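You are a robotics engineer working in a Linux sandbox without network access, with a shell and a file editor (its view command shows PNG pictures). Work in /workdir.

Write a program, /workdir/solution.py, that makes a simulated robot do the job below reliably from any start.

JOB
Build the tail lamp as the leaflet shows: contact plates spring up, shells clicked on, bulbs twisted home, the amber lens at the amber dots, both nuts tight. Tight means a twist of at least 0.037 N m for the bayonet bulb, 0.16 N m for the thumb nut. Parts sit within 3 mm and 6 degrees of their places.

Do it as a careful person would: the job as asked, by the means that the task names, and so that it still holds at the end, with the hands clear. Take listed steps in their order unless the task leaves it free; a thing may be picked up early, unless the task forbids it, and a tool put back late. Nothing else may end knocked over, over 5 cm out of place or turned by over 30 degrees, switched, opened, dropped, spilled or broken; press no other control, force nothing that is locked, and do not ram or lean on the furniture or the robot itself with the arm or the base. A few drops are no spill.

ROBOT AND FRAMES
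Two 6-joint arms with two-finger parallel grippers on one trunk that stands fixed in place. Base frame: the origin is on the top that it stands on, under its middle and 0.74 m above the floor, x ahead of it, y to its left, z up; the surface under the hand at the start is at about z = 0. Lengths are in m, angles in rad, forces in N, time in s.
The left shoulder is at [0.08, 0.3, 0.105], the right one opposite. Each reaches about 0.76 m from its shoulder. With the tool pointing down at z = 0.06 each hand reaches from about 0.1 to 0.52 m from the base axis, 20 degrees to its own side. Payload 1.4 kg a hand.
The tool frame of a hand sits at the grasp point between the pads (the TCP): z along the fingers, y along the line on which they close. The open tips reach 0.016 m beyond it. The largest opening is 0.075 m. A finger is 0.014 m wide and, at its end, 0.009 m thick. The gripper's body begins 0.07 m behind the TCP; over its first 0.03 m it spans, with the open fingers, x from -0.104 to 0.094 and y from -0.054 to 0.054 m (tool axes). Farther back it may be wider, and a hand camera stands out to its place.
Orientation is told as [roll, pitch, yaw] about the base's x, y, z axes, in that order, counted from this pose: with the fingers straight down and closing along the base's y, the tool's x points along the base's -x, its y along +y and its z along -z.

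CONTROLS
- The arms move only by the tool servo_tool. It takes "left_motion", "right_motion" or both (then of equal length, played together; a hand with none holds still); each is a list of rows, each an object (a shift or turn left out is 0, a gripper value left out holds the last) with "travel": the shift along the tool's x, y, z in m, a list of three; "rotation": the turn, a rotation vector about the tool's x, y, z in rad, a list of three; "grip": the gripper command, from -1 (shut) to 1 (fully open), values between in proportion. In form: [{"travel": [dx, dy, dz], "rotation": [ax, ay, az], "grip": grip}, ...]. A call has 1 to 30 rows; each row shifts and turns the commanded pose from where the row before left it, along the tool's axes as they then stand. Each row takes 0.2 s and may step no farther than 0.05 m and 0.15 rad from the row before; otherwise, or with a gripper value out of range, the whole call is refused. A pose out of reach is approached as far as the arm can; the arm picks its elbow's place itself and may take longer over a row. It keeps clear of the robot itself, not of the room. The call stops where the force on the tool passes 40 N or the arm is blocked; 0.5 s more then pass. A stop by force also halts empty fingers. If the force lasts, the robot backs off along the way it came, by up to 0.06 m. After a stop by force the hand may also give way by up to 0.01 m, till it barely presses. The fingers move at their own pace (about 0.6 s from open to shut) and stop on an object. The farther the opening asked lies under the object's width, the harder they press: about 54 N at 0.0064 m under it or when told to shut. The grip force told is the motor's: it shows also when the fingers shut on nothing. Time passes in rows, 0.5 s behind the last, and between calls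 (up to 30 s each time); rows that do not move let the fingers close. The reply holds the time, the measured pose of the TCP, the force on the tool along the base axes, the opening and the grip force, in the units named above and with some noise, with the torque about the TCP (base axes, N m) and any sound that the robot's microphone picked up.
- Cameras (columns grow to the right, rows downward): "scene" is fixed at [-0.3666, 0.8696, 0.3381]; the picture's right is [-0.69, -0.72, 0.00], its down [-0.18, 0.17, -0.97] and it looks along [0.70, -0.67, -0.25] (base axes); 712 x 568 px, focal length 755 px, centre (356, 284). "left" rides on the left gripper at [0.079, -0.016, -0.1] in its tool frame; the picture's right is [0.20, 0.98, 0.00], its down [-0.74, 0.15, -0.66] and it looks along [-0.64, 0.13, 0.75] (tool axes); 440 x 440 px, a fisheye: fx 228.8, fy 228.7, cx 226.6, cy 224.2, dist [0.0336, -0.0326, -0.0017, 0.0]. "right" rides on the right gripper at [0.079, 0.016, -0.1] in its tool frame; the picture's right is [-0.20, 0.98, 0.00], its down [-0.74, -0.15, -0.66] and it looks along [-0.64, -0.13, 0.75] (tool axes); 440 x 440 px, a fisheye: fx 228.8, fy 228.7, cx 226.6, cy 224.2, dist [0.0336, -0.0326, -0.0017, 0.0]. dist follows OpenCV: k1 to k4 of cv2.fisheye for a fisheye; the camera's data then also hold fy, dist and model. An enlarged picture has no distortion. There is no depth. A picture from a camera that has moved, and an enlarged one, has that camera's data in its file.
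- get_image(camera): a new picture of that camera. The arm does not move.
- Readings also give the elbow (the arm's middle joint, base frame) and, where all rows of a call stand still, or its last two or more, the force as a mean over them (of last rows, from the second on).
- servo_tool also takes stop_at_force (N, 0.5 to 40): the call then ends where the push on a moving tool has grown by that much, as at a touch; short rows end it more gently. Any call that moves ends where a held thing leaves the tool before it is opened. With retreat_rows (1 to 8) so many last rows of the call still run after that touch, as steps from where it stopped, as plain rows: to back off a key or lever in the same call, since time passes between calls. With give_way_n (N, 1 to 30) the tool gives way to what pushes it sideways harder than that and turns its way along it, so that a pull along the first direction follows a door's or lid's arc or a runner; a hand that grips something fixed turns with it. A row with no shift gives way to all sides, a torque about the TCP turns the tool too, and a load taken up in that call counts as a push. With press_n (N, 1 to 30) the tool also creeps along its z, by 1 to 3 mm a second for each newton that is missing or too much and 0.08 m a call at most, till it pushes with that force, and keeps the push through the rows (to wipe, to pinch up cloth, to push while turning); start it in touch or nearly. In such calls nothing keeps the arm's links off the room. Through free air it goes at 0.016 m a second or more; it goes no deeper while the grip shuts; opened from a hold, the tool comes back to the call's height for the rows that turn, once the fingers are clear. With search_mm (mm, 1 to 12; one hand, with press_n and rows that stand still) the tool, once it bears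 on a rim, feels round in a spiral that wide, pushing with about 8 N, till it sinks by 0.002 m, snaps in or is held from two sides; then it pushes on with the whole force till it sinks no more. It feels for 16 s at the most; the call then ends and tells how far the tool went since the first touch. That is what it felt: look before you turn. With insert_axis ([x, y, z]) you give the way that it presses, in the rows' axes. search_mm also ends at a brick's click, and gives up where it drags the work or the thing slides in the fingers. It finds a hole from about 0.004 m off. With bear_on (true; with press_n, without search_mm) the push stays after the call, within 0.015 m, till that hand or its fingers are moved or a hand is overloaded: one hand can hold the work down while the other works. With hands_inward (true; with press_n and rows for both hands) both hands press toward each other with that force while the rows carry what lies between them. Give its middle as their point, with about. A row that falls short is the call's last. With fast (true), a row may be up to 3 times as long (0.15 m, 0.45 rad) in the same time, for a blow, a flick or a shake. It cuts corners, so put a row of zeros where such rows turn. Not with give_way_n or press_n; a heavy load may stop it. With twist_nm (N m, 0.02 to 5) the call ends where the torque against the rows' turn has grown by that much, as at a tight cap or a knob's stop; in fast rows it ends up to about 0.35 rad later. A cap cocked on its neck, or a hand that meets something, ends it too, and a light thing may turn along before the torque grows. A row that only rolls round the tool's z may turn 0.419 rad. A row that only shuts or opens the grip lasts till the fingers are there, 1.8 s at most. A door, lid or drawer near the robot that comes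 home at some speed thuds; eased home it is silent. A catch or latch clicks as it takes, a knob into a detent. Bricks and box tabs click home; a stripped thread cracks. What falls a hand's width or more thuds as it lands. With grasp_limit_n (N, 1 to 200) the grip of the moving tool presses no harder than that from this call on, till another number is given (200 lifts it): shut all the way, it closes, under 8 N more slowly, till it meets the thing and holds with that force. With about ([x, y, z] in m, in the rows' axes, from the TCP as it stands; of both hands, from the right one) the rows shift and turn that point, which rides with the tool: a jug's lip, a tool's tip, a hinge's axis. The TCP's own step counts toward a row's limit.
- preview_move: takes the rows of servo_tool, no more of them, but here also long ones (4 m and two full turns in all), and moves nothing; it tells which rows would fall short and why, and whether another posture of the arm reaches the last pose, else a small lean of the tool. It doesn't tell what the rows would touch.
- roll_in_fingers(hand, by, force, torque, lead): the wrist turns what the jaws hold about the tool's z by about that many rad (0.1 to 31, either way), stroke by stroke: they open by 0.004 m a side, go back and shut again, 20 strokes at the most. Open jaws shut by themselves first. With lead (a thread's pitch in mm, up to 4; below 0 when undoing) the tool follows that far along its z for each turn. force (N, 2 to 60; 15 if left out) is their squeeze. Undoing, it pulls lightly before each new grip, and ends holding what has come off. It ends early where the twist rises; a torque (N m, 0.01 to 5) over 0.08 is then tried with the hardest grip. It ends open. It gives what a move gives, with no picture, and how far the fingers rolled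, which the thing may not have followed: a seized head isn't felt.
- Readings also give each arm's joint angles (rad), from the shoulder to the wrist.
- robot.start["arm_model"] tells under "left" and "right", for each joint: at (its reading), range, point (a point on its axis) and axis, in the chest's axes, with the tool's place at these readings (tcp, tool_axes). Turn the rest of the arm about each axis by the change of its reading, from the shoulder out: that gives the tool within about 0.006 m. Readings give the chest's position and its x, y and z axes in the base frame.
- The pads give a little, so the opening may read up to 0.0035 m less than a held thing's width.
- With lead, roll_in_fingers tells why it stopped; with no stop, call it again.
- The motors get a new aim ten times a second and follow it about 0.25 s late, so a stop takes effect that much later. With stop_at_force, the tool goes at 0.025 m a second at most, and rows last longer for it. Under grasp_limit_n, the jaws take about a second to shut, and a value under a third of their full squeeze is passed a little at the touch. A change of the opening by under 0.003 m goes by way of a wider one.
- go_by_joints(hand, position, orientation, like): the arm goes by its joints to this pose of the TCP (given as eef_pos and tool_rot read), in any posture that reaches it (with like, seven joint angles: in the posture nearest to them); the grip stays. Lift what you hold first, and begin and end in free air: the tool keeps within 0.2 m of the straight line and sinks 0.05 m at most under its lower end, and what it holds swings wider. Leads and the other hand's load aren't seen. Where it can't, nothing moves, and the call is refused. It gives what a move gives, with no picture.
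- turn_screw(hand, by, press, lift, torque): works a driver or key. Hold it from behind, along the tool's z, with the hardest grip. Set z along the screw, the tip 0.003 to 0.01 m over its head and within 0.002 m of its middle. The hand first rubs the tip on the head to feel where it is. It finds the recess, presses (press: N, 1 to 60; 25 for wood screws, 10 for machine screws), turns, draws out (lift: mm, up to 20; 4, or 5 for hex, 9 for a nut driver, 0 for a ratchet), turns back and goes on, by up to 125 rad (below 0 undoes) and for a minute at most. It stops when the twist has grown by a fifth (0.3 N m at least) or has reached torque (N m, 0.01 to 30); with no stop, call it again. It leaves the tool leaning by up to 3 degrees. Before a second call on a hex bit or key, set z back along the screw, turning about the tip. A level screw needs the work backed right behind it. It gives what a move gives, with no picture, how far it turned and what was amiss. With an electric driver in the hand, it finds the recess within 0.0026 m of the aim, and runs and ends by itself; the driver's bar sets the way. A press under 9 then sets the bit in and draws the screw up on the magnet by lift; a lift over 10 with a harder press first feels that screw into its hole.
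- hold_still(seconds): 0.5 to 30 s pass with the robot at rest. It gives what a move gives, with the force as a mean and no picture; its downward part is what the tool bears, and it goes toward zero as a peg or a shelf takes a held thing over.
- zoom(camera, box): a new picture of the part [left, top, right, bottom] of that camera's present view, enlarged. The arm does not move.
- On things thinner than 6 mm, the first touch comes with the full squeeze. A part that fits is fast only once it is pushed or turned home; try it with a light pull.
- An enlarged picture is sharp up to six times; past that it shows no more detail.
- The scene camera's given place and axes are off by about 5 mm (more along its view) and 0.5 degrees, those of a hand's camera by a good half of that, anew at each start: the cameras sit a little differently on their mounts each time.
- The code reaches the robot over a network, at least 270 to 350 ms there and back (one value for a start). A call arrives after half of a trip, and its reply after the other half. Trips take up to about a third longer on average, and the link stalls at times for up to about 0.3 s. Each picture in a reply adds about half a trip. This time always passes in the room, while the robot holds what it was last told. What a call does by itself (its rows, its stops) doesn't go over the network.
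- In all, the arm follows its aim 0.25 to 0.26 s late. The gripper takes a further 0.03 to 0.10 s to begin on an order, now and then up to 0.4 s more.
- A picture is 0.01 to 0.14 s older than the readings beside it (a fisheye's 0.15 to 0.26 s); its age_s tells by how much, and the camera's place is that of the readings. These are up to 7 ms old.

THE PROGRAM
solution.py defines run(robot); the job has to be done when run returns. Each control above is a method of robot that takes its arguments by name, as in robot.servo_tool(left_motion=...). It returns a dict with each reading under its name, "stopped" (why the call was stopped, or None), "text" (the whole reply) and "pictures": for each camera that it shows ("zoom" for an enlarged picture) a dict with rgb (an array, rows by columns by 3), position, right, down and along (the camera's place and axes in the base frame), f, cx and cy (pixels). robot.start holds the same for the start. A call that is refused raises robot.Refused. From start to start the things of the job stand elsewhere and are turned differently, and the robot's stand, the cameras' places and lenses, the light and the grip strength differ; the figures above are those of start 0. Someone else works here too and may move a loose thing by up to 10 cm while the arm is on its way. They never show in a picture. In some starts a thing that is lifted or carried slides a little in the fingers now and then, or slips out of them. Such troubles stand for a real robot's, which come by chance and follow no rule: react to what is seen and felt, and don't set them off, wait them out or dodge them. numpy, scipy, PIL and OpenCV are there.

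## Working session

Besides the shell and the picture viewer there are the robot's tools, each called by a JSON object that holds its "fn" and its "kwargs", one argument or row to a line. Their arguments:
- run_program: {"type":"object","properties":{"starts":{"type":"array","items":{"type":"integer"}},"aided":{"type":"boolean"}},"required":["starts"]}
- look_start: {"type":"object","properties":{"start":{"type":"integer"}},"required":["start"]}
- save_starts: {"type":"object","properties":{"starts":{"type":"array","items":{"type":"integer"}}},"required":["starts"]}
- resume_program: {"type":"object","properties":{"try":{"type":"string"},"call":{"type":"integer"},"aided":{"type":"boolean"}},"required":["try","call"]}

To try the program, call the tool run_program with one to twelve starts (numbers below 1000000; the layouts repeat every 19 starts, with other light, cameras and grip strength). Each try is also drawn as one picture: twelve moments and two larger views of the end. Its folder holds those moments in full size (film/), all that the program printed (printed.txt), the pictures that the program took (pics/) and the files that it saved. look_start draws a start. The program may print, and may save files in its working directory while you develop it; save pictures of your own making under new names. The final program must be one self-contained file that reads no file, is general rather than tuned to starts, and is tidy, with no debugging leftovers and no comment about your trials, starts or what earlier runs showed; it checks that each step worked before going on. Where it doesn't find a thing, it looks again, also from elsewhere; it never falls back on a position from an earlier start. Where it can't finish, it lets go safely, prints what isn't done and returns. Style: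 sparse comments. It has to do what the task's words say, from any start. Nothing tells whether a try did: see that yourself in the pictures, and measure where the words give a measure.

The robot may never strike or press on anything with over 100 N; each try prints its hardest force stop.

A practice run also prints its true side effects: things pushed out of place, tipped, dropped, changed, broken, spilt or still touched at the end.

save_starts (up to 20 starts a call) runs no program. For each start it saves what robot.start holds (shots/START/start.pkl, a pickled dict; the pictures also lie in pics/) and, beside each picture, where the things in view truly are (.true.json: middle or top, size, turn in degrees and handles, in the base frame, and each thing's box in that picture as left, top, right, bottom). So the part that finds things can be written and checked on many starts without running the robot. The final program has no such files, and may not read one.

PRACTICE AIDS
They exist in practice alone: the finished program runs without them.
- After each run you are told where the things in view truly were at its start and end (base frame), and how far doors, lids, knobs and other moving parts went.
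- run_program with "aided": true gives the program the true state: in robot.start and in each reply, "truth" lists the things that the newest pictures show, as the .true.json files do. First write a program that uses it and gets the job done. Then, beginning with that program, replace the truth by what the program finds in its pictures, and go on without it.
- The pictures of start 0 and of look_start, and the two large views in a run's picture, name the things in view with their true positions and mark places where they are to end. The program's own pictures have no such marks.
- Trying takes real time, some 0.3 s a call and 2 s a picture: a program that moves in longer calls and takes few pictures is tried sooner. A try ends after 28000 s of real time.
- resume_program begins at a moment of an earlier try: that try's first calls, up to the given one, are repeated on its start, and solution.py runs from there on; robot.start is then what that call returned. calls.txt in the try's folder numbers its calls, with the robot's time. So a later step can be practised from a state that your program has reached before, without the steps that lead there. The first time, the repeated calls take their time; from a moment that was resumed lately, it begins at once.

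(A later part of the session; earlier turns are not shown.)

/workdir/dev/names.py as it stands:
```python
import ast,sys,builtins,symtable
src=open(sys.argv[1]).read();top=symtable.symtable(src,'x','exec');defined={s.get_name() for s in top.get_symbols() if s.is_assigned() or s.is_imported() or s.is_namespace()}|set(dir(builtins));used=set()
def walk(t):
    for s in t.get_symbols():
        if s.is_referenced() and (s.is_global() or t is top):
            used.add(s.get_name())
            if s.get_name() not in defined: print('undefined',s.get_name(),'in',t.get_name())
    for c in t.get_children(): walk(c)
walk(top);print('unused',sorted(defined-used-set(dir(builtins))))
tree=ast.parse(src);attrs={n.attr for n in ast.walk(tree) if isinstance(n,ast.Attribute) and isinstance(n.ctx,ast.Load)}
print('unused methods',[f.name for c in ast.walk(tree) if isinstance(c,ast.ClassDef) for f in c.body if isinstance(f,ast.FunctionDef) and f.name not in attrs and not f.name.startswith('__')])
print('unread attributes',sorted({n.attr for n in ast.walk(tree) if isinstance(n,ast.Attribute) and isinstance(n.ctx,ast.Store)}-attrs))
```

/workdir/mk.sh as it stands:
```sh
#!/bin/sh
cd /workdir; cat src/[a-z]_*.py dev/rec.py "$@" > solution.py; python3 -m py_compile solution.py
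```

```bash
cd /workdir && ./mk.sh dev/x29.py && python3 dev/names.py solution.py; cat dev/x29.py; cp -r src old/src_035; cat src/a_base.py src/d_kinds.py src/g_arm.py
```

```text
undefined self in top
undefined ST in run
undefined ST in begin
unused ['begin', 'restore']
unused methods []
unread attributes []

"""Builds the tail lamp: contact plates, shells, bulbs, lenses, bezel and thumb nuts."""
import contextlib
import copy
import itertools
import re
from collections import Counter, namedtuple

import cv2
import numpy as np
from scipy.spatial.transform import Rotation

MM = 1e-3
DEG = np.pi / 180
EX, EY, EZ = np.eye(3)
TOOL_DOWN = np.diag([-1.0, 1.0, -1.0])
HANDS = ("left", "right")
OPENING = 0.075


# ---------------------------------------------------------------- geometry

def rot(vector):
    return Rotation.from_rotvec(vector).as_matrix()


def unrot(matrix):
    return Rotation.from_matrix(matrix).as_rotvec()


def norm(v):
    return np.linalg.norm(v, axis=-1)


def unit(v):
    v = np.asarray(v, float)
    return v / (norm(v)[..., None] + 1e-12)


def flat(v):
    return np.asarray(v) * [1.0, 1.0, 0.0]


def angle(a, b):
    return np.arccos(np.clip((unit(a) * unit(b)).sum(-1), -1, 1))


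def turn_onto(a, b):
    """The smallest rotation that takes direction a to direction b."""
    axis = np.cross(a, b)
    if norm(axis) < 1e-9:
        axis = np.cross(a, [0.6, 0.8, 0.0])
    return rot(unit(axis) * angle(a, b))


def steps(reach, step):
    return np.arange(-(reach // step), reach // step + 1) * step


class Pose:
    """Axes and a place; arrays of poses can be composed and indexed."""

    def __init__(self, R=np.eye(3), p=np.zeros(3)):
        self.R, self.p = np.array(R, float), np.array(p, float)

    def __matmul__(self, other):
        return Pose(self.R @ other.R, (self.R @ other.p[..., None])[..., 0] + self.p)

    def __getitem__(self, index):
        return Pose(self.R[index], self.p[index])

    def __call__(self, points):
        return np.asarray(points) @ self.R.T + self.p

    @property
    def inv(self):
        return Pose(self.R.T, -self.R.T @ self.p)

    @property
    def z(self):
        return self.R[..., 2]

    def shifted(self, shift):
        return Pose(self.R, self.p + shift)

    def moved(self, step):
        """Shifted by step[:3] and turned by step[3:] about its own origin, in the parent's axes."""
        return Pose(rot(step[3:]) @ self.R, self.p + step[:3])

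    def minus(self, other):
        return np.r_[self.p - other.p, unrot(self.R @ other.R.T)]


def stack(poses):
    return Pose([pose.R for pose in poses], [pose.p for pose in poses])


def turns(count):
    return stack([Pose(rot(EZ * 2 * np.pi * i / count)) for i in range(count)])


# ---------------------------------------------------------------- the kinds of part and how each is held

# pose: the tool in the part's frame; spins: how many turns about the part's axis give the same grasp.
Grasp = namedtuple("Grasp", "pose width spins cost")


def grasp(contact, lean, depth, width, spins=24, turn=0, cost=0.0):
    """Closes along the part's y turned by turn, leaning about that line, the contact depth beyond the TCP."""
    R = rot(EZ * turn * DEG) @ rot(-EY * lean * DEG) @ TOOL_DOWN
    pose = Pose(R, (np.array(contact) - R[:, 2] * depth) * MM)
    return Grasp(pose, width * MM, spins, cost + min(abs(lean) / 30, 1.3) ** 2)


def side_grasps(high, low, depth, width, turns=(0, 180)):
    """Grasps all round a toppled part: at height high from its top's side, at low from its foot's."""
    leans = [*range(35, 61, 3), *range(65, 116, 10), *range(120, 146, 3), 160, 180]
    return [grasp((0, 0, high if a < 90 else low), k * a, depth, width, 1, turn)
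            for a in leans for k in (-1, 1) for turn in turns]


LEANS = (0, 10, -10, 20, -20, 30, -30, 37, -37, 43)

# places: y along the lamp (mm); shade: its colour; squeeze: N; lying: its tilt (degrees) when it lies on its side.
Kind = namedtuple("Kind", "name model places shade grasps side_grasps squeeze lying fitting twist")
# Heights of its foot: where to look on the way down, at the rim it must pass, where it comes to bear,
# the most that counts as in, and when home; push: N.
Fitting = namedtuple("Fitting", "halts rim bears inside rest push")
# least and most: how far it may take to turn home; torque: what counts as tight; pitch: m a turn;
# aside: how far the fingers' broad backs have to point away from the lenses.
Twist = namedtuple("Twist", "least most torque pitch aside")


def fitting(halts, heights, push):
    return Fitting(np.array(halts) * MM, *np.array(heights) * MM, push)


CONTACT = Kind("contact plate", PLATE, SOCKETS, "dark",
               [grasp((-3, 0, 12.5 + abs(a) / 14), a, 9, 0.7, 1, turn) for a in (*LEANS, -43, -51) for turn in (90, 270)]
               + [grasp((-3, 0, 12.5), a, 10, 28.6, 1, turn, 3.0) for a in LEANS[:7] for turn in (0, 180)],
               side_grasps(1.8, 1.8, 11.5, 26.5, (0, 90, 180, 270)), 200, None, fitting([36], (22.5, 20, 21, 20), 4), None)
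SOCKET = Kind("socket shell", SHELL, SOCKETS, "slate", [grasp((0, 0, 15 + abs(a) / 15), a, 9, 38) for a in LEANS],
              side_grasps(15, 8, 9, 38), 200, 90, fitting([48], (34.5, 16, 19, 16), 10), None)
LIGHT = Kind("bulb", BULB, SOCKETS, "brass", [grasp((0, 0, 27), a, 9, 19) for a in LEANS], side_grasps(27, 27, 11.5, 19),
             16, 85.5, fitting([63], (50, 36.5, 39.5, 34.5), 4), Twist(70 * DEG, 330 * DEG, 0.07, 8 * MM, 0))
AMBER, RED, WHITE = (Kind(name + " lens", LENS, (y,), name, [grasp((0, 0, 25 + abs(a) / 10), a, 4, 45.5) for a in LEANS],
                          side_grasps(25, 25, 6, 45.5), 25, 97, fitting([80], (39, 16, 18, 16), 4), None)
                     for name, y in zip(("amber", "red", "white"), SOCKETS))
FRAME = Kind("bezel", BEZEL, (0,), "grey",
             [grasp((0, y, 2.5), a, 10 - abs(a) / 15, 58, 2, 90, cost) for a in LEANS
              for y, cost in ((33, 0), (-33, 0), (0, 2), (66, 3), (-66, 3))],
             [], 200, None, fitting([88, 70], (53, 23, 27, 23), 2), None)
THUMB = Kind("thumb nut", NUT, STUDS, "brass", [grasp((0, 0, 10.5 + abs(a) / 15), a, 10, 23.6) for a in LEANS],
             side_grasps(12, 7, 11.5, 23.6), 35, 90, fitting([56], (37.5, 34, 35.3, 28), 4),
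             Twist(1900 * DEG, 3200 * DEG, 0.18, 1 * MM, 71 * DEG))
KINDS = (CONTACT, SOCKET, LIGHT, AMBER, RED, WHITE, FRAME, THUMB)


def resting(model, R):
    """The model turned by R, on the table with its middle over the origin."""
    return Pose(R, -flat(R @ model.middle) - EZ * (np.vstack(model.solids()) @ R[2]).min())


class Thing:
    """A part on the table or in the lamp. It is sure once it has been recognised from close by."""

    def __init__(self, kind, pose, votes=0.0):
        self.kind, self.pose, self.votes = kind, pose, votes
        self.seat, self.sure, self.turned, self.tried, self.setbacks = None, False, 0.0, [], 0

    @property
    def model(self):
        return self.kind.model

    @property
    def middle(self):
        return self.pose(self.model.middle)

    @property
    def points(self):
        return self.pose(np.vstack(self.model.solids()))

    @property
    def top(self):
        return self.points[:, 2].max()

    @property
    def upright(self):
        return angle(self.pose.z, EZ) < 45 * DEG

    def partly_in(self, seat):
        """Whether it is so far into a seat that lifting it would take something else along."""
        clings = self.kind is FRAME or self.kind.twist is not None
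        return (clings and norm(flat(self.pose.p - seat.p)) < 6 * MM and angle(self.pose.z, EZ) < 12 * DEG
                and self.points[:, 2].min() < (self.kind.fitting.rim + self.kind.fitting.inside) / 2)


# ---------------------------------------------------------------- one arm

class Failed(Exception):
    """A step that did not work out."""


# How far each joint trails its command, and how far a pressing hand creeps in a row for each newton.
FRICTION = np.radians([0.05, 0.17, 0.17, 0.4, 0.48, 0.5])
CREEP = 0.3 * MM


def hull(opening):
    """Points on the fingers, the gripper's body and its camera, in the tool frame."""
    cuts = [(16, -7, 9), (5, -31, 9), (-4, -38, 13), (-13, -46, 17), (-24, -54, 21), (-35, -63, 26), (-48, -80, 32), (-62, -102, 38)]
    finger = np.array([(7, 0, 16)] + [point for z, back, thick in cuts for point in
                                      ((7, thick, z), (back / 2, thick, z), (back, thick, z), (back, 0, z))]) * MM + EY * opening / 2
    camera = np.vstack([block((60, 0, -130), (100, 22, -102)), np.array([(88, 0, -92), (88, 22, -92)]) * MM])
    rim = np.vstack([np.linspace((-100, 6, 0), (-100, 54, 0), 5), np.linspace((-100, 54, 0), (9, 54, 0), 9)[1:], (9, 27, 0)])
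    side = np.vstack([finger, (rim - EZ * 70) * MM, (rim[::2] - EZ * 100) * MM, camera])
    return np.vstack([side, side * [1, -1, 1]])


def between(a, b, count):
    step = b.minus(a)
    return [a.moved(step * (i + 1) / count) for i in range(count)]


def read_pose(reply, hand):
    return Pose(Rotation.from_euler("xyz", reply[hand + "_tool_rot"]).as_matrix() @ TOOL_DOWN, reply[hand + "_eef_pos"])


class Arm:
    """Moves and looks in true coordinates. read and aim are the tool's pose as the motors tell it and are told it;
    lead is how far the aim has lately had to lie beyond the reading."""

    def __init__(self, cell, hand, start):
        self.cell, self.hand, self.belief = cell, hand, cell.belief
        self.link = self.belief.links[hand]
        self.read = self.aim = read_pose(start, hand)
        self.lead, self.heading = np.zeros(6), 0.0
        self.q = self.link.joints(self.read.R, self.read.p)
        self.lens = View(start["pictures"][hand])
        self.held = self.grasp = self.table = None
        self.parked = False
        self.update(start)

    def update(self, reply):
        if self.hand + "_eef_pos" in reply:
            self.opening, self.angles = reply[self.hand + "_grip_width"], list(reply[self.hand + "_joint angles"])
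            self.is_at(read_pose(reply, self.hand))

    def is_at(self, read):
        q = self.link.joints(read.R, read.p)
        if np.isfinite(q).all():
            if np.abs(q - self.q).max() > 0.1 * DEG:
                self.belief.forget(self.hand, np.abs(q - self.q))
            self.read, self.q = read, q

    @property
    def tool(self):
        return self.belief.tool(self.hand, self.q)

    def joints(self, R, p):
        return self.belief.joints(self.hand, R, p)

    def as_read(self, pose):
        q = self.joints(pose.R, pose.p)
        if not np.isfinite(q).all():
            raise Failed("a pose is out of reach")
        return self.link.pose(q)

    def body(self):
        """Points on the gripper and on what it holds, in the tool frame."""
        load = [self.grasp(solid) for solid in self.held.model.solids()] if self.held else []
        return np.vstack([hull(self.opening)] + [points[::3] for points in load])

    # Moving

    def play(self, aims, grip=None, **options):
        """Commands a series of poses as read; tells whether a twist or a search ended the move."""
        rows = []
        for a, b in zip([self.aim] + aims, aims):
            step = a.inv @ b
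            parts = [a] + between(a, b, int(max(norm(step.p) / 0.049, norm(unrot(step.R)) / 0.148)) + 1)
            moves = [c.inv @ d for c, d in zip(parts, parts[1:])]
            rows += [{"travel": move.p.round(7).tolist(), "rotation": unrot(move.R).round(7).tolist()} for move in moves]
        if grip is not None:
            rows[0]["grip"] = float(np.clip(2 * grip / OPENING - 1, -1, 1))
        for i in range(0, len(rows), 30):
            reply = self.cell.call("servo_tool", **{self.hand + "_motion": rows[i:i + 30]}, **options)
            if reply["stopped"] or "out of reach" in reply["text"]:
                self.relax()
                if re.search("twist|torque|it sank|held from two|drag|slid", reply["stopped"] or ""):
                    return True
                miss = aims[-1].minus(self.read)
                if reply["stopped"] or norm(miss[:3]) > 4 * MM or norm(miss[3:]) > 3 * DEG:
                    raise Failed(f"the {self.hand} hand did not get where it was sent")
                return False
        self.aim = aims[-1]
        if "press_n" in options:
            self.relax()
        return False

    def relax(self):
        """Makes the present pose the commanded one, which takes the push off what the hand touches."""
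        self.aim = self.read
        orientation = Rotation.from_matrix(self.read.R @ TOOL_DOWN).as_euler("xyz").tolist()
        with contextlib.suppress(Failed):
            self.cell.call("go_by_joints", hand=self.hand, position=self.read.p.tolist(), orientation=orientation,
                           like=self.angles)

    def grip(self, opening, **options):
        self.play([self.aim], opening, **options)

    def steer(self, path, grip=None, free=True, **options):
        """Along joint angles from the present ones on, each joint led by as much as its friction holds it back."""
        if not np.isfinite(path).all():
            raise Failed("a pose is out of reach")
        path = np.clip(path, self.link.limits[:, 0] + 1.3 * DEG, self.link.limits[:, 1] - 1.3 * DEG)
        padded = np.vstack([path[0], path, path[-1]])
        way = np.tanh((padded[3:] - padded[:-3]) / (0.08 * DEG))
        aims = [self.link.pose(q).moved(self.lead) for q in path[1:] + FRICTION * way]
        ended = self.play([self.aim] * (grip is not None) + aims + aims[-1:] * 2, grip, **options)
        if free:
            most = np.repeat([3.5 * MM, 0.7 * DEG], 3)
            self.lead = np.clip(self.lead + 0.6 * np.clip(self.link.pose(path[-1]).minus(self.read), -most, most), -most, most)
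        return ended

    def trace(self, poses, **options):
        poses = stack(poses)
        return self.steer(np.vstack([self.q, self.joints(poses.R, poses.p)]), **options)

    def line(self, *goals, step=0.012, **options):
        """Straight from pose to pose."""
        poses = [self.tool]
        for goal in goals:
            change = goal.minus(poses[-1])
            poses += between(poses[-1], goal, int(max(norm(change[:3]) / step, norm(change[3:]) / (8 * step))) + 1)
        self.trace(poses[1:], **options)

    def settle(self, goal):
        """Down to a pose, and down to it anew while the tool ends up beside it."""
        for within in (0.8 * MM, 0.8 * MM, 4 * MM):
            self.line(goal.shifted(EZ * 4 * MM), goal, step=3 * MM)
            if norm(goal.minus(self.tool)[:2]) < within:
                return
        raise Failed(f"the {self.hand} hand did not get where it was sent")

    def pushing(self, force):
        """The options of a move that keeps pushing straight down."""
        down = unit(self.as_read(self.tool.shifted(-EZ * 0.01)).p - self.read.p)
        return dict(press_n=force, insert_axis=(down @ self.aim.R).tolist())

    def press(self, force, depth=0.0, sway=0.0):
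        """Creeps down by up to depth till the hand bears on something, swaying along ever new lines and rocking with it."""
        count = 5 + int(depth / (CREEP * force))
        beat = np.arange(1, 1 + (count + 3) // 4 * 4) * np.pi / 4
        self.heading += 2.0
        lines = self.heading + beat // np.pi * 0.8
        shifts = np.sin(beat)[:, None] * np.c_[np.cos(lines), np.sin(lines), 0 * lines]
        rocks = 10 * np.sin(np.outer(beat, [0.5, 0.75, 1.25])) * np.sign(np.sin(self.heading))
        self.play([self.aim.moved(sway * step) for step in np.c_[shifts, rocks]], **self.pushing(force))

    def seek(self, force, radius):
        """Feels round for the hole under what the hand holds."""
        self.play([self.aim] * 20, search_mm=radius, **self.pushing(force))

    def raised(self, pose, height, body):
        """Joints that hold the body above a height over this pose, leaning outward as far as the wrist needs,
        and drawn away from the shoulder if it is near."""
        out = flat(pose.p - self.link.base)
        R = rot(np.cross(unit(out), EZ) * np.arange(0, 75, 1.5)[:, None] * DEG) @ pose.R
        rise = np.maximum(height - (R[:, 2] @ body.T).min(1) - pose.p[2], 0)[:, None]
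        away = np.maximum(np.minimum(1.5 * np.minimum(rise, height - 0.04), 0.17 - norm(out)), 0)
        q = self.joints(R, pose.p + EZ * rise + unit(out) * away)
        margin = self.link.margin(q)
        return q[np.argmax(np.minimum(margin, 2 * DEG))]

    def route(self, goal, height, body, drawn_in):
        """Joints that climb to a height, draw the arm in, swing it round, stretch it out and come down."""
        def climb(pose):
            lowest = pose(body)[:, 2].min()
            return [self.raised(pose, h, body) for h in np.r_[np.arange(lowest, height, 0.012), height]]
        up, down = climb(self.tool), climb(goal)
        corners = np.array([up[-1], up[-1], down[-1], down[-1]])
        corners[1:3, 1:4] += drawn_in * (np.radians([0, 95, 85]) - corners[1:3, 1:4])
        over = np.vstack([np.linspace(a, b, int(np.nan_to_num(np.abs(b - a).max()) / (2.5 * DEG)) + 3)
                          for a, b in zip(corners, corners[1:])])
        return np.array(up + [self.raised(self.belief.tool(self.hand, q), height, body) for q in over] + down[::-1])

    def travel(self, goal, grip=None):
        """Up, over and down to a pose, on the lowest way that clears everything, with the narrower opening."""
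        if grip is not None and grip < self.opening - 3 * MM:
            self.grip(grip)
        body, room, routes = self.body(), self.cell.room(self.held), []
        for drawn_in, height in itertools.product((0, 0.5, 1), (0.075, 0.1, 0.13, 0.17)):
            path = self.route(goal, height, body, drawn_in)
            if np.isfinite(path).all():
                points = np.array([self.belief.tool(self.hand, q)(body) for q in path])
                gaps = np.min([room.gaps(points).min(1), room.wrist_gaps(self.link, path),
                               self.link.elbow_room(path, self.opening)], 0)
                way = np.r_[0, np.cumsum(norm(np.diff(points[:, 0], axis=0)))]
                wanted = np.minimum(np.minimum(gaps[0] + 0.1 * way, gaps[-1] + 0.1 * (way[-1] - way)), 0.015)
                if gaps.min() > min(gaps[0], gaps[-1], 0) - 3 * MM:
                    routes.append(((gaps - wanted).min() - 0.003 * way[-1], path))
                    if (gaps - wanted).min() > -3 * MM:
                        break
        if not routes:
            raise Failed("there is no clear way to a pose")
        self.follow(max(routes, key=lambda route: route[0])[1])
        if grip is not None and grip > self.opening + 3 * MM:
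            self.grip(grip)

    def follow(self, path):
        poses = [self.link.pose(q) for q in path]
        moves = np.array([b.minus(a) for a, b in zip(poses, poses[1:])])
        pace = 0.03 if self.held else 0.04
        rows = np.r_[0, np.cumsum(np.maximum(norm(moves[:, :3]) / pace, norm(moves[:, 3:]) / 0.135) + 1e-6)]
        count = int(rows[-1]) + 3
        marks = np.cumsum(np.minimum(np.minimum(np.arange(count), np.arange(count)[::-1]) + 1, 2))
        at = marks / marks[-1] * rows[-1]
        self.steer(np.vstack([self.q, np.column_stack([np.interp(at, rows, joint) for joint in path.T])]))

    # Looking

    def view(self, picture):
        view = View(picture)
        self.is_at(view.told @ self.belief.mounts[self.hand].inv)
        view.q, view.hand, view.opening = self.q, self.hand, self.opening
        view.pose = self.belief.camera(self.hand, self.q)
        return view

    def look(self):
        return self.view(self.cell.call("get_image", camera=self.hand)["pictures"][self.hand])

    def zoom(self, points, margin=8 * MM):
        self.lens.pose = self.belief.camera(self.hand, self.q)
        u = self.lens.pixels(points)
        half = max(np.ptp(u, axis=0).max() / 2 + margin * self.lens.scale(points.mean(0)), self.lens.size[0] / 12)
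        half = min(half, self.lens.size.min() / 2)
        middle = np.clip((u.min(0) + u.max(0)) / 2, half, self.lens.size - half)
        box = np.round(np.r_[middle - half, middle + half]).astype(int).tolist()
        return self.view(self.cell.call("zoom", camera=self.hand, box=box)["pictures"]["zoom"])

    def unblocked(self, view, but=None):
        """A view from where the camera is now believed to be, without the gripper and the things other than but."""
        tool = self.belief.tool(self.hand, view.q)
        view.pose = tool @ self.belief.mount(self.hand)
        solids = [tool(solid) for solid in Fingers(view.opening).solids()]
        for thing in self.cell.things:
            pose = tool @ self.grasp if thing is self.held else thing.pose
            nearer = but is None or norm(pose.p - view.pose.p) < norm(but.pose.p - view.pose.p) - 0.02
            if thing.sure and thing is not but and nearer:
                solids += [pose(solid) for solid in thing.model.solids()]
        return view.behind(solids)

    def calibrate(self, view, model, thing, least, share=0.55):
        """Fits a thing whose pose follows from the filter's state, and lets the filter learn from it."""
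        H = self.belief.slopes(self.hand, view.q, thing)
        pose, doubt = thing(self.belief.x), self.belief.doubt(H)
        sigma = np.sqrt(np.diag(doubt))
        fit = locate(view, model, pose, np.linalg.inv(doubt), np.clip(3.5 * sigma[:3].max(), 4 * MM, 0.07),
                     2 * sigma[2], min(2.5 * sigma[5], 10 * DEG))
        change = fit.pose.minus(pose)
        good = fit.count > least and fit.share > max(share, np.interp(norm(change[:3]), (2 * MM, 4 * MM), (0, 0.8)))
        if good:
            self.belief.absorb(H, change, fit.info)
        return good

    def sight_lamp(self, view=None, least=25):
        """Calibrates on the lamp; where much of it should show but does not fit, with more doubt in the filter."""
        view, before = self.unblocked(view or self.look()), self.belief.P
        if self.calibrate(view, LAMP, self.belief.lamp, least):
            return True
        if len(in_picture(view, LAMP, self.belief.lamp())[0]) > 100:
            self.belief.loosen()
            if self.calibrate(view, LAMP, self.belief.lamp, 90, 0.85):
                return True
            self.belief.P = before
        return False

    def sight_fingers(self, view):
        view.pose = self.belief.camera(self.hand, view.q)
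        return self.calibrate(view, Fingers(view.opening), lambda x: self.belief.tool(self.hand, view.q, x), 70)
```

```bash
cd /workdir && cat src/l_handle.py src/m_fit.py
```

```text
# ---------------------------------------------------------------- handling parts

def above(arm, tool, height):
    """The pose over a tool pose at which the hand and its load are at a height."""
    return arm.belief.tool(arm.hand, arm.raised(tool, height, arm.body()))


def holds(arm, width):
    return arm.held is not None and abs(arm.opening + 1.5 * MM - width) < 4 * MM


def take(cell, thing, move, lift):
    arm, name = move.arm, thing.kind.name
    cell.engage(arm)
    thing.tried.append((arm.hand, (thing.pose @ move.hold).R))
    arm.travel(above(arm, thing.pose @ move.hold, thing.top + 0.015), move.opening)
    if not sight_thing(arm, thing, 15 * MM) and not sight_thing(arm, thing, 35 * MM, 0.6):
        raise Failed(f"the {name} is not where it was")
    tool = thing.pose @ move.hold
    up = unit(EZ - tool.R[:, 1] * tool.R[2, 1])
    arm.line(tool.shifted(up * (10 * MM + max(thing.top - tool(EZ * 0.016)[2] - 0.015, 0))), step=8 * MM)
    if not sight_thing(arm, thing, 5 * MM):
        raise Failed(f"the {name} is not where it was")
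    tool = thing.pose @ move.hold
    arm.line(tool.shifted(up * 5 * MM), tool, step=5 * MM)
    if norm(tool.minus(arm.tool)[:3]) > 1.5 * MM:
        arm.line(tool)
    arm.grip(0, grasp_limit_n=thing.kind.squeeze)
    arm.held, arm.grasp = thing, move.hold.inv
    if holds(arm, move.grasp.width):
        if not lift:
            return
        arm.line(arm.tool.shifted(EZ * 0.022), step=6 * MM)
        if sight_held(arm) and norm((arm.grasp @ move.hold).p) < 9 * MM:
            thing.tried = []
            return
        arm.line(tool.shifted(EZ * 2 * MM), step=6 * MM, free=False)
    arm.held, thing.pose = None, tool @ move.hold.inv
    raise Failed(f"the fingers missed the {name}")


def let_go(arm, thing):
    """Opens the hand a little and lifts it clear of a thing."""
    arm.held = None
    arm.grip(min(arm.opening + 14 * MM, OPENING))
    arm.line(above(arm, arm.tool, thing.top + 0.012), step=8 * MM)


def put_down(arm, goal):
    thing = arm.held
    arm.travel(goal.shifted(EZ * 0.02) @ arm.grasp.inv)
    sight_held(arm, known=True)
    if goal(np.vstack(thing.model.solids()))[:, 2].min() > 3 * MM and not thing.upright:
        arm.line(goal @ arm.grasp.inv, step=5 * MM)
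    else:
        arm.line(goal.shifted(EZ * 6 * MM) @ arm.grasp.inv, step=5 * MM)
        arm.press(3, 0.012)
    thing.pose, thing.sure = arm.tool @ arm.grasp, False
    let_go(arm, thing)


def free_place(cell, arm):
    """Where the held thing is most easily put down as it is held, if anywhere."""
    thing, room = arm.held, cell.room(arm.held)
    spots = cell.spots(room, thing)
    if len(spots):
        goals = stack([Pose(p=spot) for spot in spots])[:, None] @ turns(12) @ resting(thing.model, thing.pose.R)
        costs = strain(arm, room, goals @ arm.grasp.inv, arm.opening + 14 * MM, 0.02) + 5 * norm(goals.p - thing.pose.p)
        if np.isfinite(costs.min()):
            return goals[np.unravel_index(np.argmin(costs), costs.shape)]
    return None


def recover(cell, thing, move, origin, seat):
    """After a mishap: leaves the hand empty and clear, and the thing to be looked at anew."""
    arm = move.arm
    if holds(arm, move.grasp.width):
        thing.pose = arm.tool @ arm.grasp
        if thing.partly_in(seat):
            return let_go(arm, thing)
    thing.sure = False
    for back in (False, True):
        if holds(arm, move.grasp.width) and (thing.kind is not CONTACT or sight_held(arm)):
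            thing.pose = arm.tool @ arm.grasp
            with contextlib.suppress(Failed):
                return put_down(arm, origin if back else free_place(cell, arm) or origin)
    if arm.held:
        thing.pose = Pose(p=flat(arm.tool(arm.grasp.p))) if thing.kind is not FRAME else arm.tool @ arm.grasp
        if holds(arm, move.grasp.width) and thing.kind is not CONTACT:
            arm.press(3, 0.06)
    let_go(arm, thing)




# ---------------------------------------------------------------- fitting a part into the lamp

class Fitter:
    """Sets the part in a hand into its place at y along the lamp."""
    SEARCHES = (3, 4, 5)

    def __init__(self, move, y):
        self.move, self.arm, self.cell, self.y = move, move.arm, move.arm.cell, y
        self.thing, self.kind, self.fitting = self.arm.held, self.arm.held.kind, self.arm.held.kind.fitting
        self.spin, self.wary = Pose(self.cell.belief.lamp().R.T @ move.goal.R), False

    def place(self, height, state=None):
        return self.cell.belief.lamp(state) @ Pose(p=[0, self.y * MM, height])

    def tool(self, height, turn=0.0):
        """The tool's pose with the part's foot at a height over its place, turned clockwise."""
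        return self.place(height) @ self.spin @ Pose(rot(-EZ * turn)) @ self.arm.grasp.inv

    @property
    def held(self):
        return self.arm.tool @ self.arm.grasp

    @property
    def height(self):
        return self.held.p[2]

    def heard(self, sound):
        return self.cell.sounds[-1:] == [sound]

    def close_view(self, view):
        return self.arm.zoom(self.held(np.vstack(self.thing.model.solids())), 9 * MM)

    def look(self):
        """Measures the lamp and the held part."""
        view = self.arm.look()
        self.arm.sight_lamp(view)
        if not sight_held(self.arm, self.close_view(view), known=True):
            raise Failed(f"the {self.kind.name} is not to be seen in the hand")

    def approach(self, aside=0.0):
        arm, halts = self.arm, self.fitting.halts
        arm.travel(above(arm, self.tool(halts[0] - 0.01).shifted(-EX * aside), halts[0]))
        self.look()
        if halts[0] > self.fitting.rim + 0.025:
            arm.line(above(arm, self.tool(halts[0] - 4 * MM), 0))
        for height in halts[1:]:
            arm.line(self.tool(height), step=3 * MM)
            self.look()

    def line_up(self, aside=0.0):
        """To just over the rim, straight up first if the part is below it; when wary, till it is seen to be there."""
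        arm, over = self.arm, self.tool(self.fitting.rim + 7 * MM)
        risen = Pose(over.R, flat(arm.tool.p) + EZ * over.p[2])
        arm.line(*[risen] * int(arm.tool.p[2] < over.p[2] - 4 * MM), over, step=4 * MM)
        self.look()
        for again in range(3 * self.wary, -1, -1):
            arm.settle(self.tool(self.fitting.rim + (2.5 + 1.5 * self.wary) * MM) @ Pose(p=EY * aside))
            if again:
                self.look()
                if norm(flat(self.held.p - self.place(0).p)) < 0.7 * MM:
                    break
        self.cell.sounds.clear()
        self.thing.turned = 0.0

    def press(self):
        self.arm.press(self.fitting.push, self.fitting.rim - self.fitting.bears + 4 * MM)

    def enter(self, radius):
        """Presses the part down and feels round if it is stuck; tells whether it is in."""
        self.press()
        if self.height > self.fitting.inside:
            self.arm.seek(8, radius)
            sight_held(self.arm)
            return self.height < self.fitting.inside + 0.5 * MM
        return True

    def fasten(self):
        return True

    def sits_well(self):
        """Looks at a part that has been let go; only one that is plainly seen amiss is not believed to be in."""
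        self.arm.sight_lamp()
        if not sight_thing(self.arm, self.thing, 5 * MM, askew=True):
            return True
        error = self.thing.pose.p - self.place(self.fitting.rest).p
        return norm(error[:2]) < 3.5 * MM and error[2] < 4.5 * MM and angle(self.thing.pose.z, EZ) < 4 * DEG

    def give_up(self):
        raise Failed(f"the {self.kind.name} does not go into its place")

    def run(self, partly_in):
        if not partly_in:
            self.approach()
        for radius in self.SEARCHES:
            if not partly_in:
                self.line_up()
            if self.enter(radius):
                break
            partly_in, self.wary = False, self.kind is not THUMB
        else:
            self.give_up()
        fast = False
        with contextlib.suppress(Failed):
            fast = self.fasten()
        self.thing.pose = Pose(self.held.R, self.place(self.height).p)
        let_go(self.arm, self.thing)
        if fast and self.sits_well():
            self.thing.seat, self.thing.pose = self.y, self.place(self.fitting.rest) @ self.spin
        else:
            self.thing.setbacks += 1


class ShellFitter(Fitter):
    """A shell is on once it has clicked."""
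    SEARCHES = (4, 6, 6, 6)

    def enter(self, radius):
        self.press()
        if not self.heard("snap"):
            self.arm.seek(self.fitting.push, radius)
        if not self.heard("snap") and self.height < self.fitting.inside:
            self.arm.press(22)
        return self.heard("snap")

    def sits_well(self):
        return self.heard("snap")


class BezelFitter(Fitter):
    """The bezel fits closely round the lenses and tips in the fingers where it catches, so it is pressed lightly
    and swayed. Once it is well down it is not lifted again, for it would take the lenses along."""
    SEARCHES = (4, 5, 6, 4, 7)

    def close_view(self, view):
        return view

    def approach(self, aside=0.09):
        super().approach(aside)

    def ends(self):
        return np.sort(self.held(np.outer(STUDS, EY) * MM)[:, 2])

    def enter(self, radius):
        arm, stalls = self.arm, 0
        for _ in range(10):
            before = self.ends()[1]
            arm.press(self.fitting.push, 6 * MM, radius * MM * (stalls > 0))
            with contextlib.suppress(Failed):
                self.look()
            low, high = self.ends()
            stalls = stalls + 1 if before - high < 5 * MM else 0
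            if high < self.fitting.inside or stalls and self.fasten():
                break
            if (high - low > 0.018 or stalls > 2) and not self.thing.partly_in(self.place(0)):
                return False
            arm.line(arm.tool.shifted(flat(self.place(0).p - self.held.p)), free=False)
        return True

    def fasten(self):
        return self.ends()[1] < STUD.height - 4 * MM

    def give_up(self):
        """A lens that sits askew keeps the bezel off, so the lenses are set anew."""
        for thing in self.cell.things:
            if thing.model is LENS:
                thing.seat = None
        super().give_up()


class TwistFitter(Fitter):
    """Turns a part home once it is in. Its mark is what it goes on, at a height, with the kind of part round that."""
    MARK = None

    def close_view(self, view):
        arm, (mark, height, kind) = self.arm, self.MARK
        view = arm.zoom(np.vstack([self.held(np.vstack(self.thing.model.solids())),
                                   self.place(height)(np.vstack(mark.solids()))]), 5 * MM)
        under = min((thing for thing in self.cell.things if thing.kind is kind and thing.seat is not None),
                    key=lambda thing: abs(thing.seat - self.y), default=None)
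        arm.calibrate(arm.unblocked(view, under), mark, lambda state: self.place(height, state), 20)
        return view

    def turn(self, level, start, end, sink=0.0, **options):
        """Turns the hand about the part, sinking on the way; tells at which angle a twist stopped it, if one did."""
        angles = np.linspace(start, end, int(abs(end - start) / 0.135) + 2)
        tools = [self.tool(height, turn) for height, turn in zip(np.linspace(level, level - sink, len(angles)), angles)]
        if self.arm.trace(tools[1:], **options):
            return angles[np.argmax([np.trace(tool.R @ self.arm.tool.R.T) for tool in tools])]
        return None

    def foot(self, turned):
        """The height to which the part has sunk when it has been turned so far."""
        return max(self.fitting.bears - self.kind.twist.pitch * turned / (2 * np.pi), self.fitting.rest)

    def fasten(self):
        """Turns stroke by stroke till a fresh grip meets the twist at once, then on till the fingers slip."""
        arm, thing, twist, width = self.arm, self.thing, self.kind.twist, self.move.grasp.width
        reach = min(self.move.stroke, twist.least + 50 * DEG)
        extra = np.clip(self.height - self.foot(thing.turned), -2 * MM, 1.5 * MM)
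        arm.grasp = arm.tool.inv @ self.place(self.foot(thing.turned) + extra) @ self.spin
        for stroke in range(int(twist.most / reach) + 4):
            level, push = self.foot(thing.turned), {} if stroke else arm.pushing(self.fitting.push)
            stop = self.turn(level + extra, 0, reach, level - self.foot(thing.turned + reach) + 0.5 * MM,
                             free=False, twist_nm=twist.torque, **push)
            if stop is not None and stop < 30 * DEG and thing.turned > twist.least:
                self.turn(self.height, stop, stop + 15 * DEG, free=False)
                return True
            end = reach if stop is None else stop
            thing.turned += end
            if stroke == 0:
                extra = np.clip(self.height - self.foot(thing.turned), -2 * MM, 1.5 * MM)
            arm.grasp = self.move.hold.inv
            self.turn(self.foot(thing.turned) + extra, end, 0, grip=width + 9 * MM)
            arm.grip(0, grasp_limit_n=self.kind.squeeze)
            if not holds(arm, width):
                break
        return False

    def sits_well(self):
        return True


class BulbFitter(TwistFitter):
    MARK = SHELL, SOCKET.fitting.rest, SOCKET

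    def fasten(self):
        """Clicks the shell back on if the twist has freed it."""
        tight = super().fasten()
        for force in (10, 20):
            if self.heard("pop"):
                self.arm.relax()
                self.arm.press(force)
        return tight and not self.heard("pop")


class NutFitter(TwistFitter):
    """The nut is first set on the stud's tip beside its hole, which tells how far it is from the camera.
    Then it is set down at spots round the stud's middle till it sinks below the tip."""
    MARK = STUD, 0.0, FRAME
    SEARCHES = (1.4, 2.4)

    def line_up(self, aside=5 * MM):
        arm = self.arm
        super().line_up(aside)
        self.press()
        sight = arm.belief.camera(arm.hand, arm.q).p - self.held.p
        rise = np.clip(STUD.height - 0.5 * MM - self.height, -2 * MM, 5 * MM)
        arm.grasp = arm.tool.inv @ self.held.shifted(sight * rise / sight[2])

    def enter(self, radius):
        for offset in np.vstack([np.zeros(3), spokes(7)[np.arange(7) * 3 % 7] * radius * MM]):
            if self.height > self.fitting.inside:
                self.arm.settle(self.tool(self.fitting.rim + 2 * MM).shifted(offset))
            self.press()
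            if self.height < self.fitting.inside:
                return True
        return False


FITTERS = {SHELL: ShellFitter, BULB: BulbFitter, BEZEL: BezelFitter, NUT: NutFitter}
```

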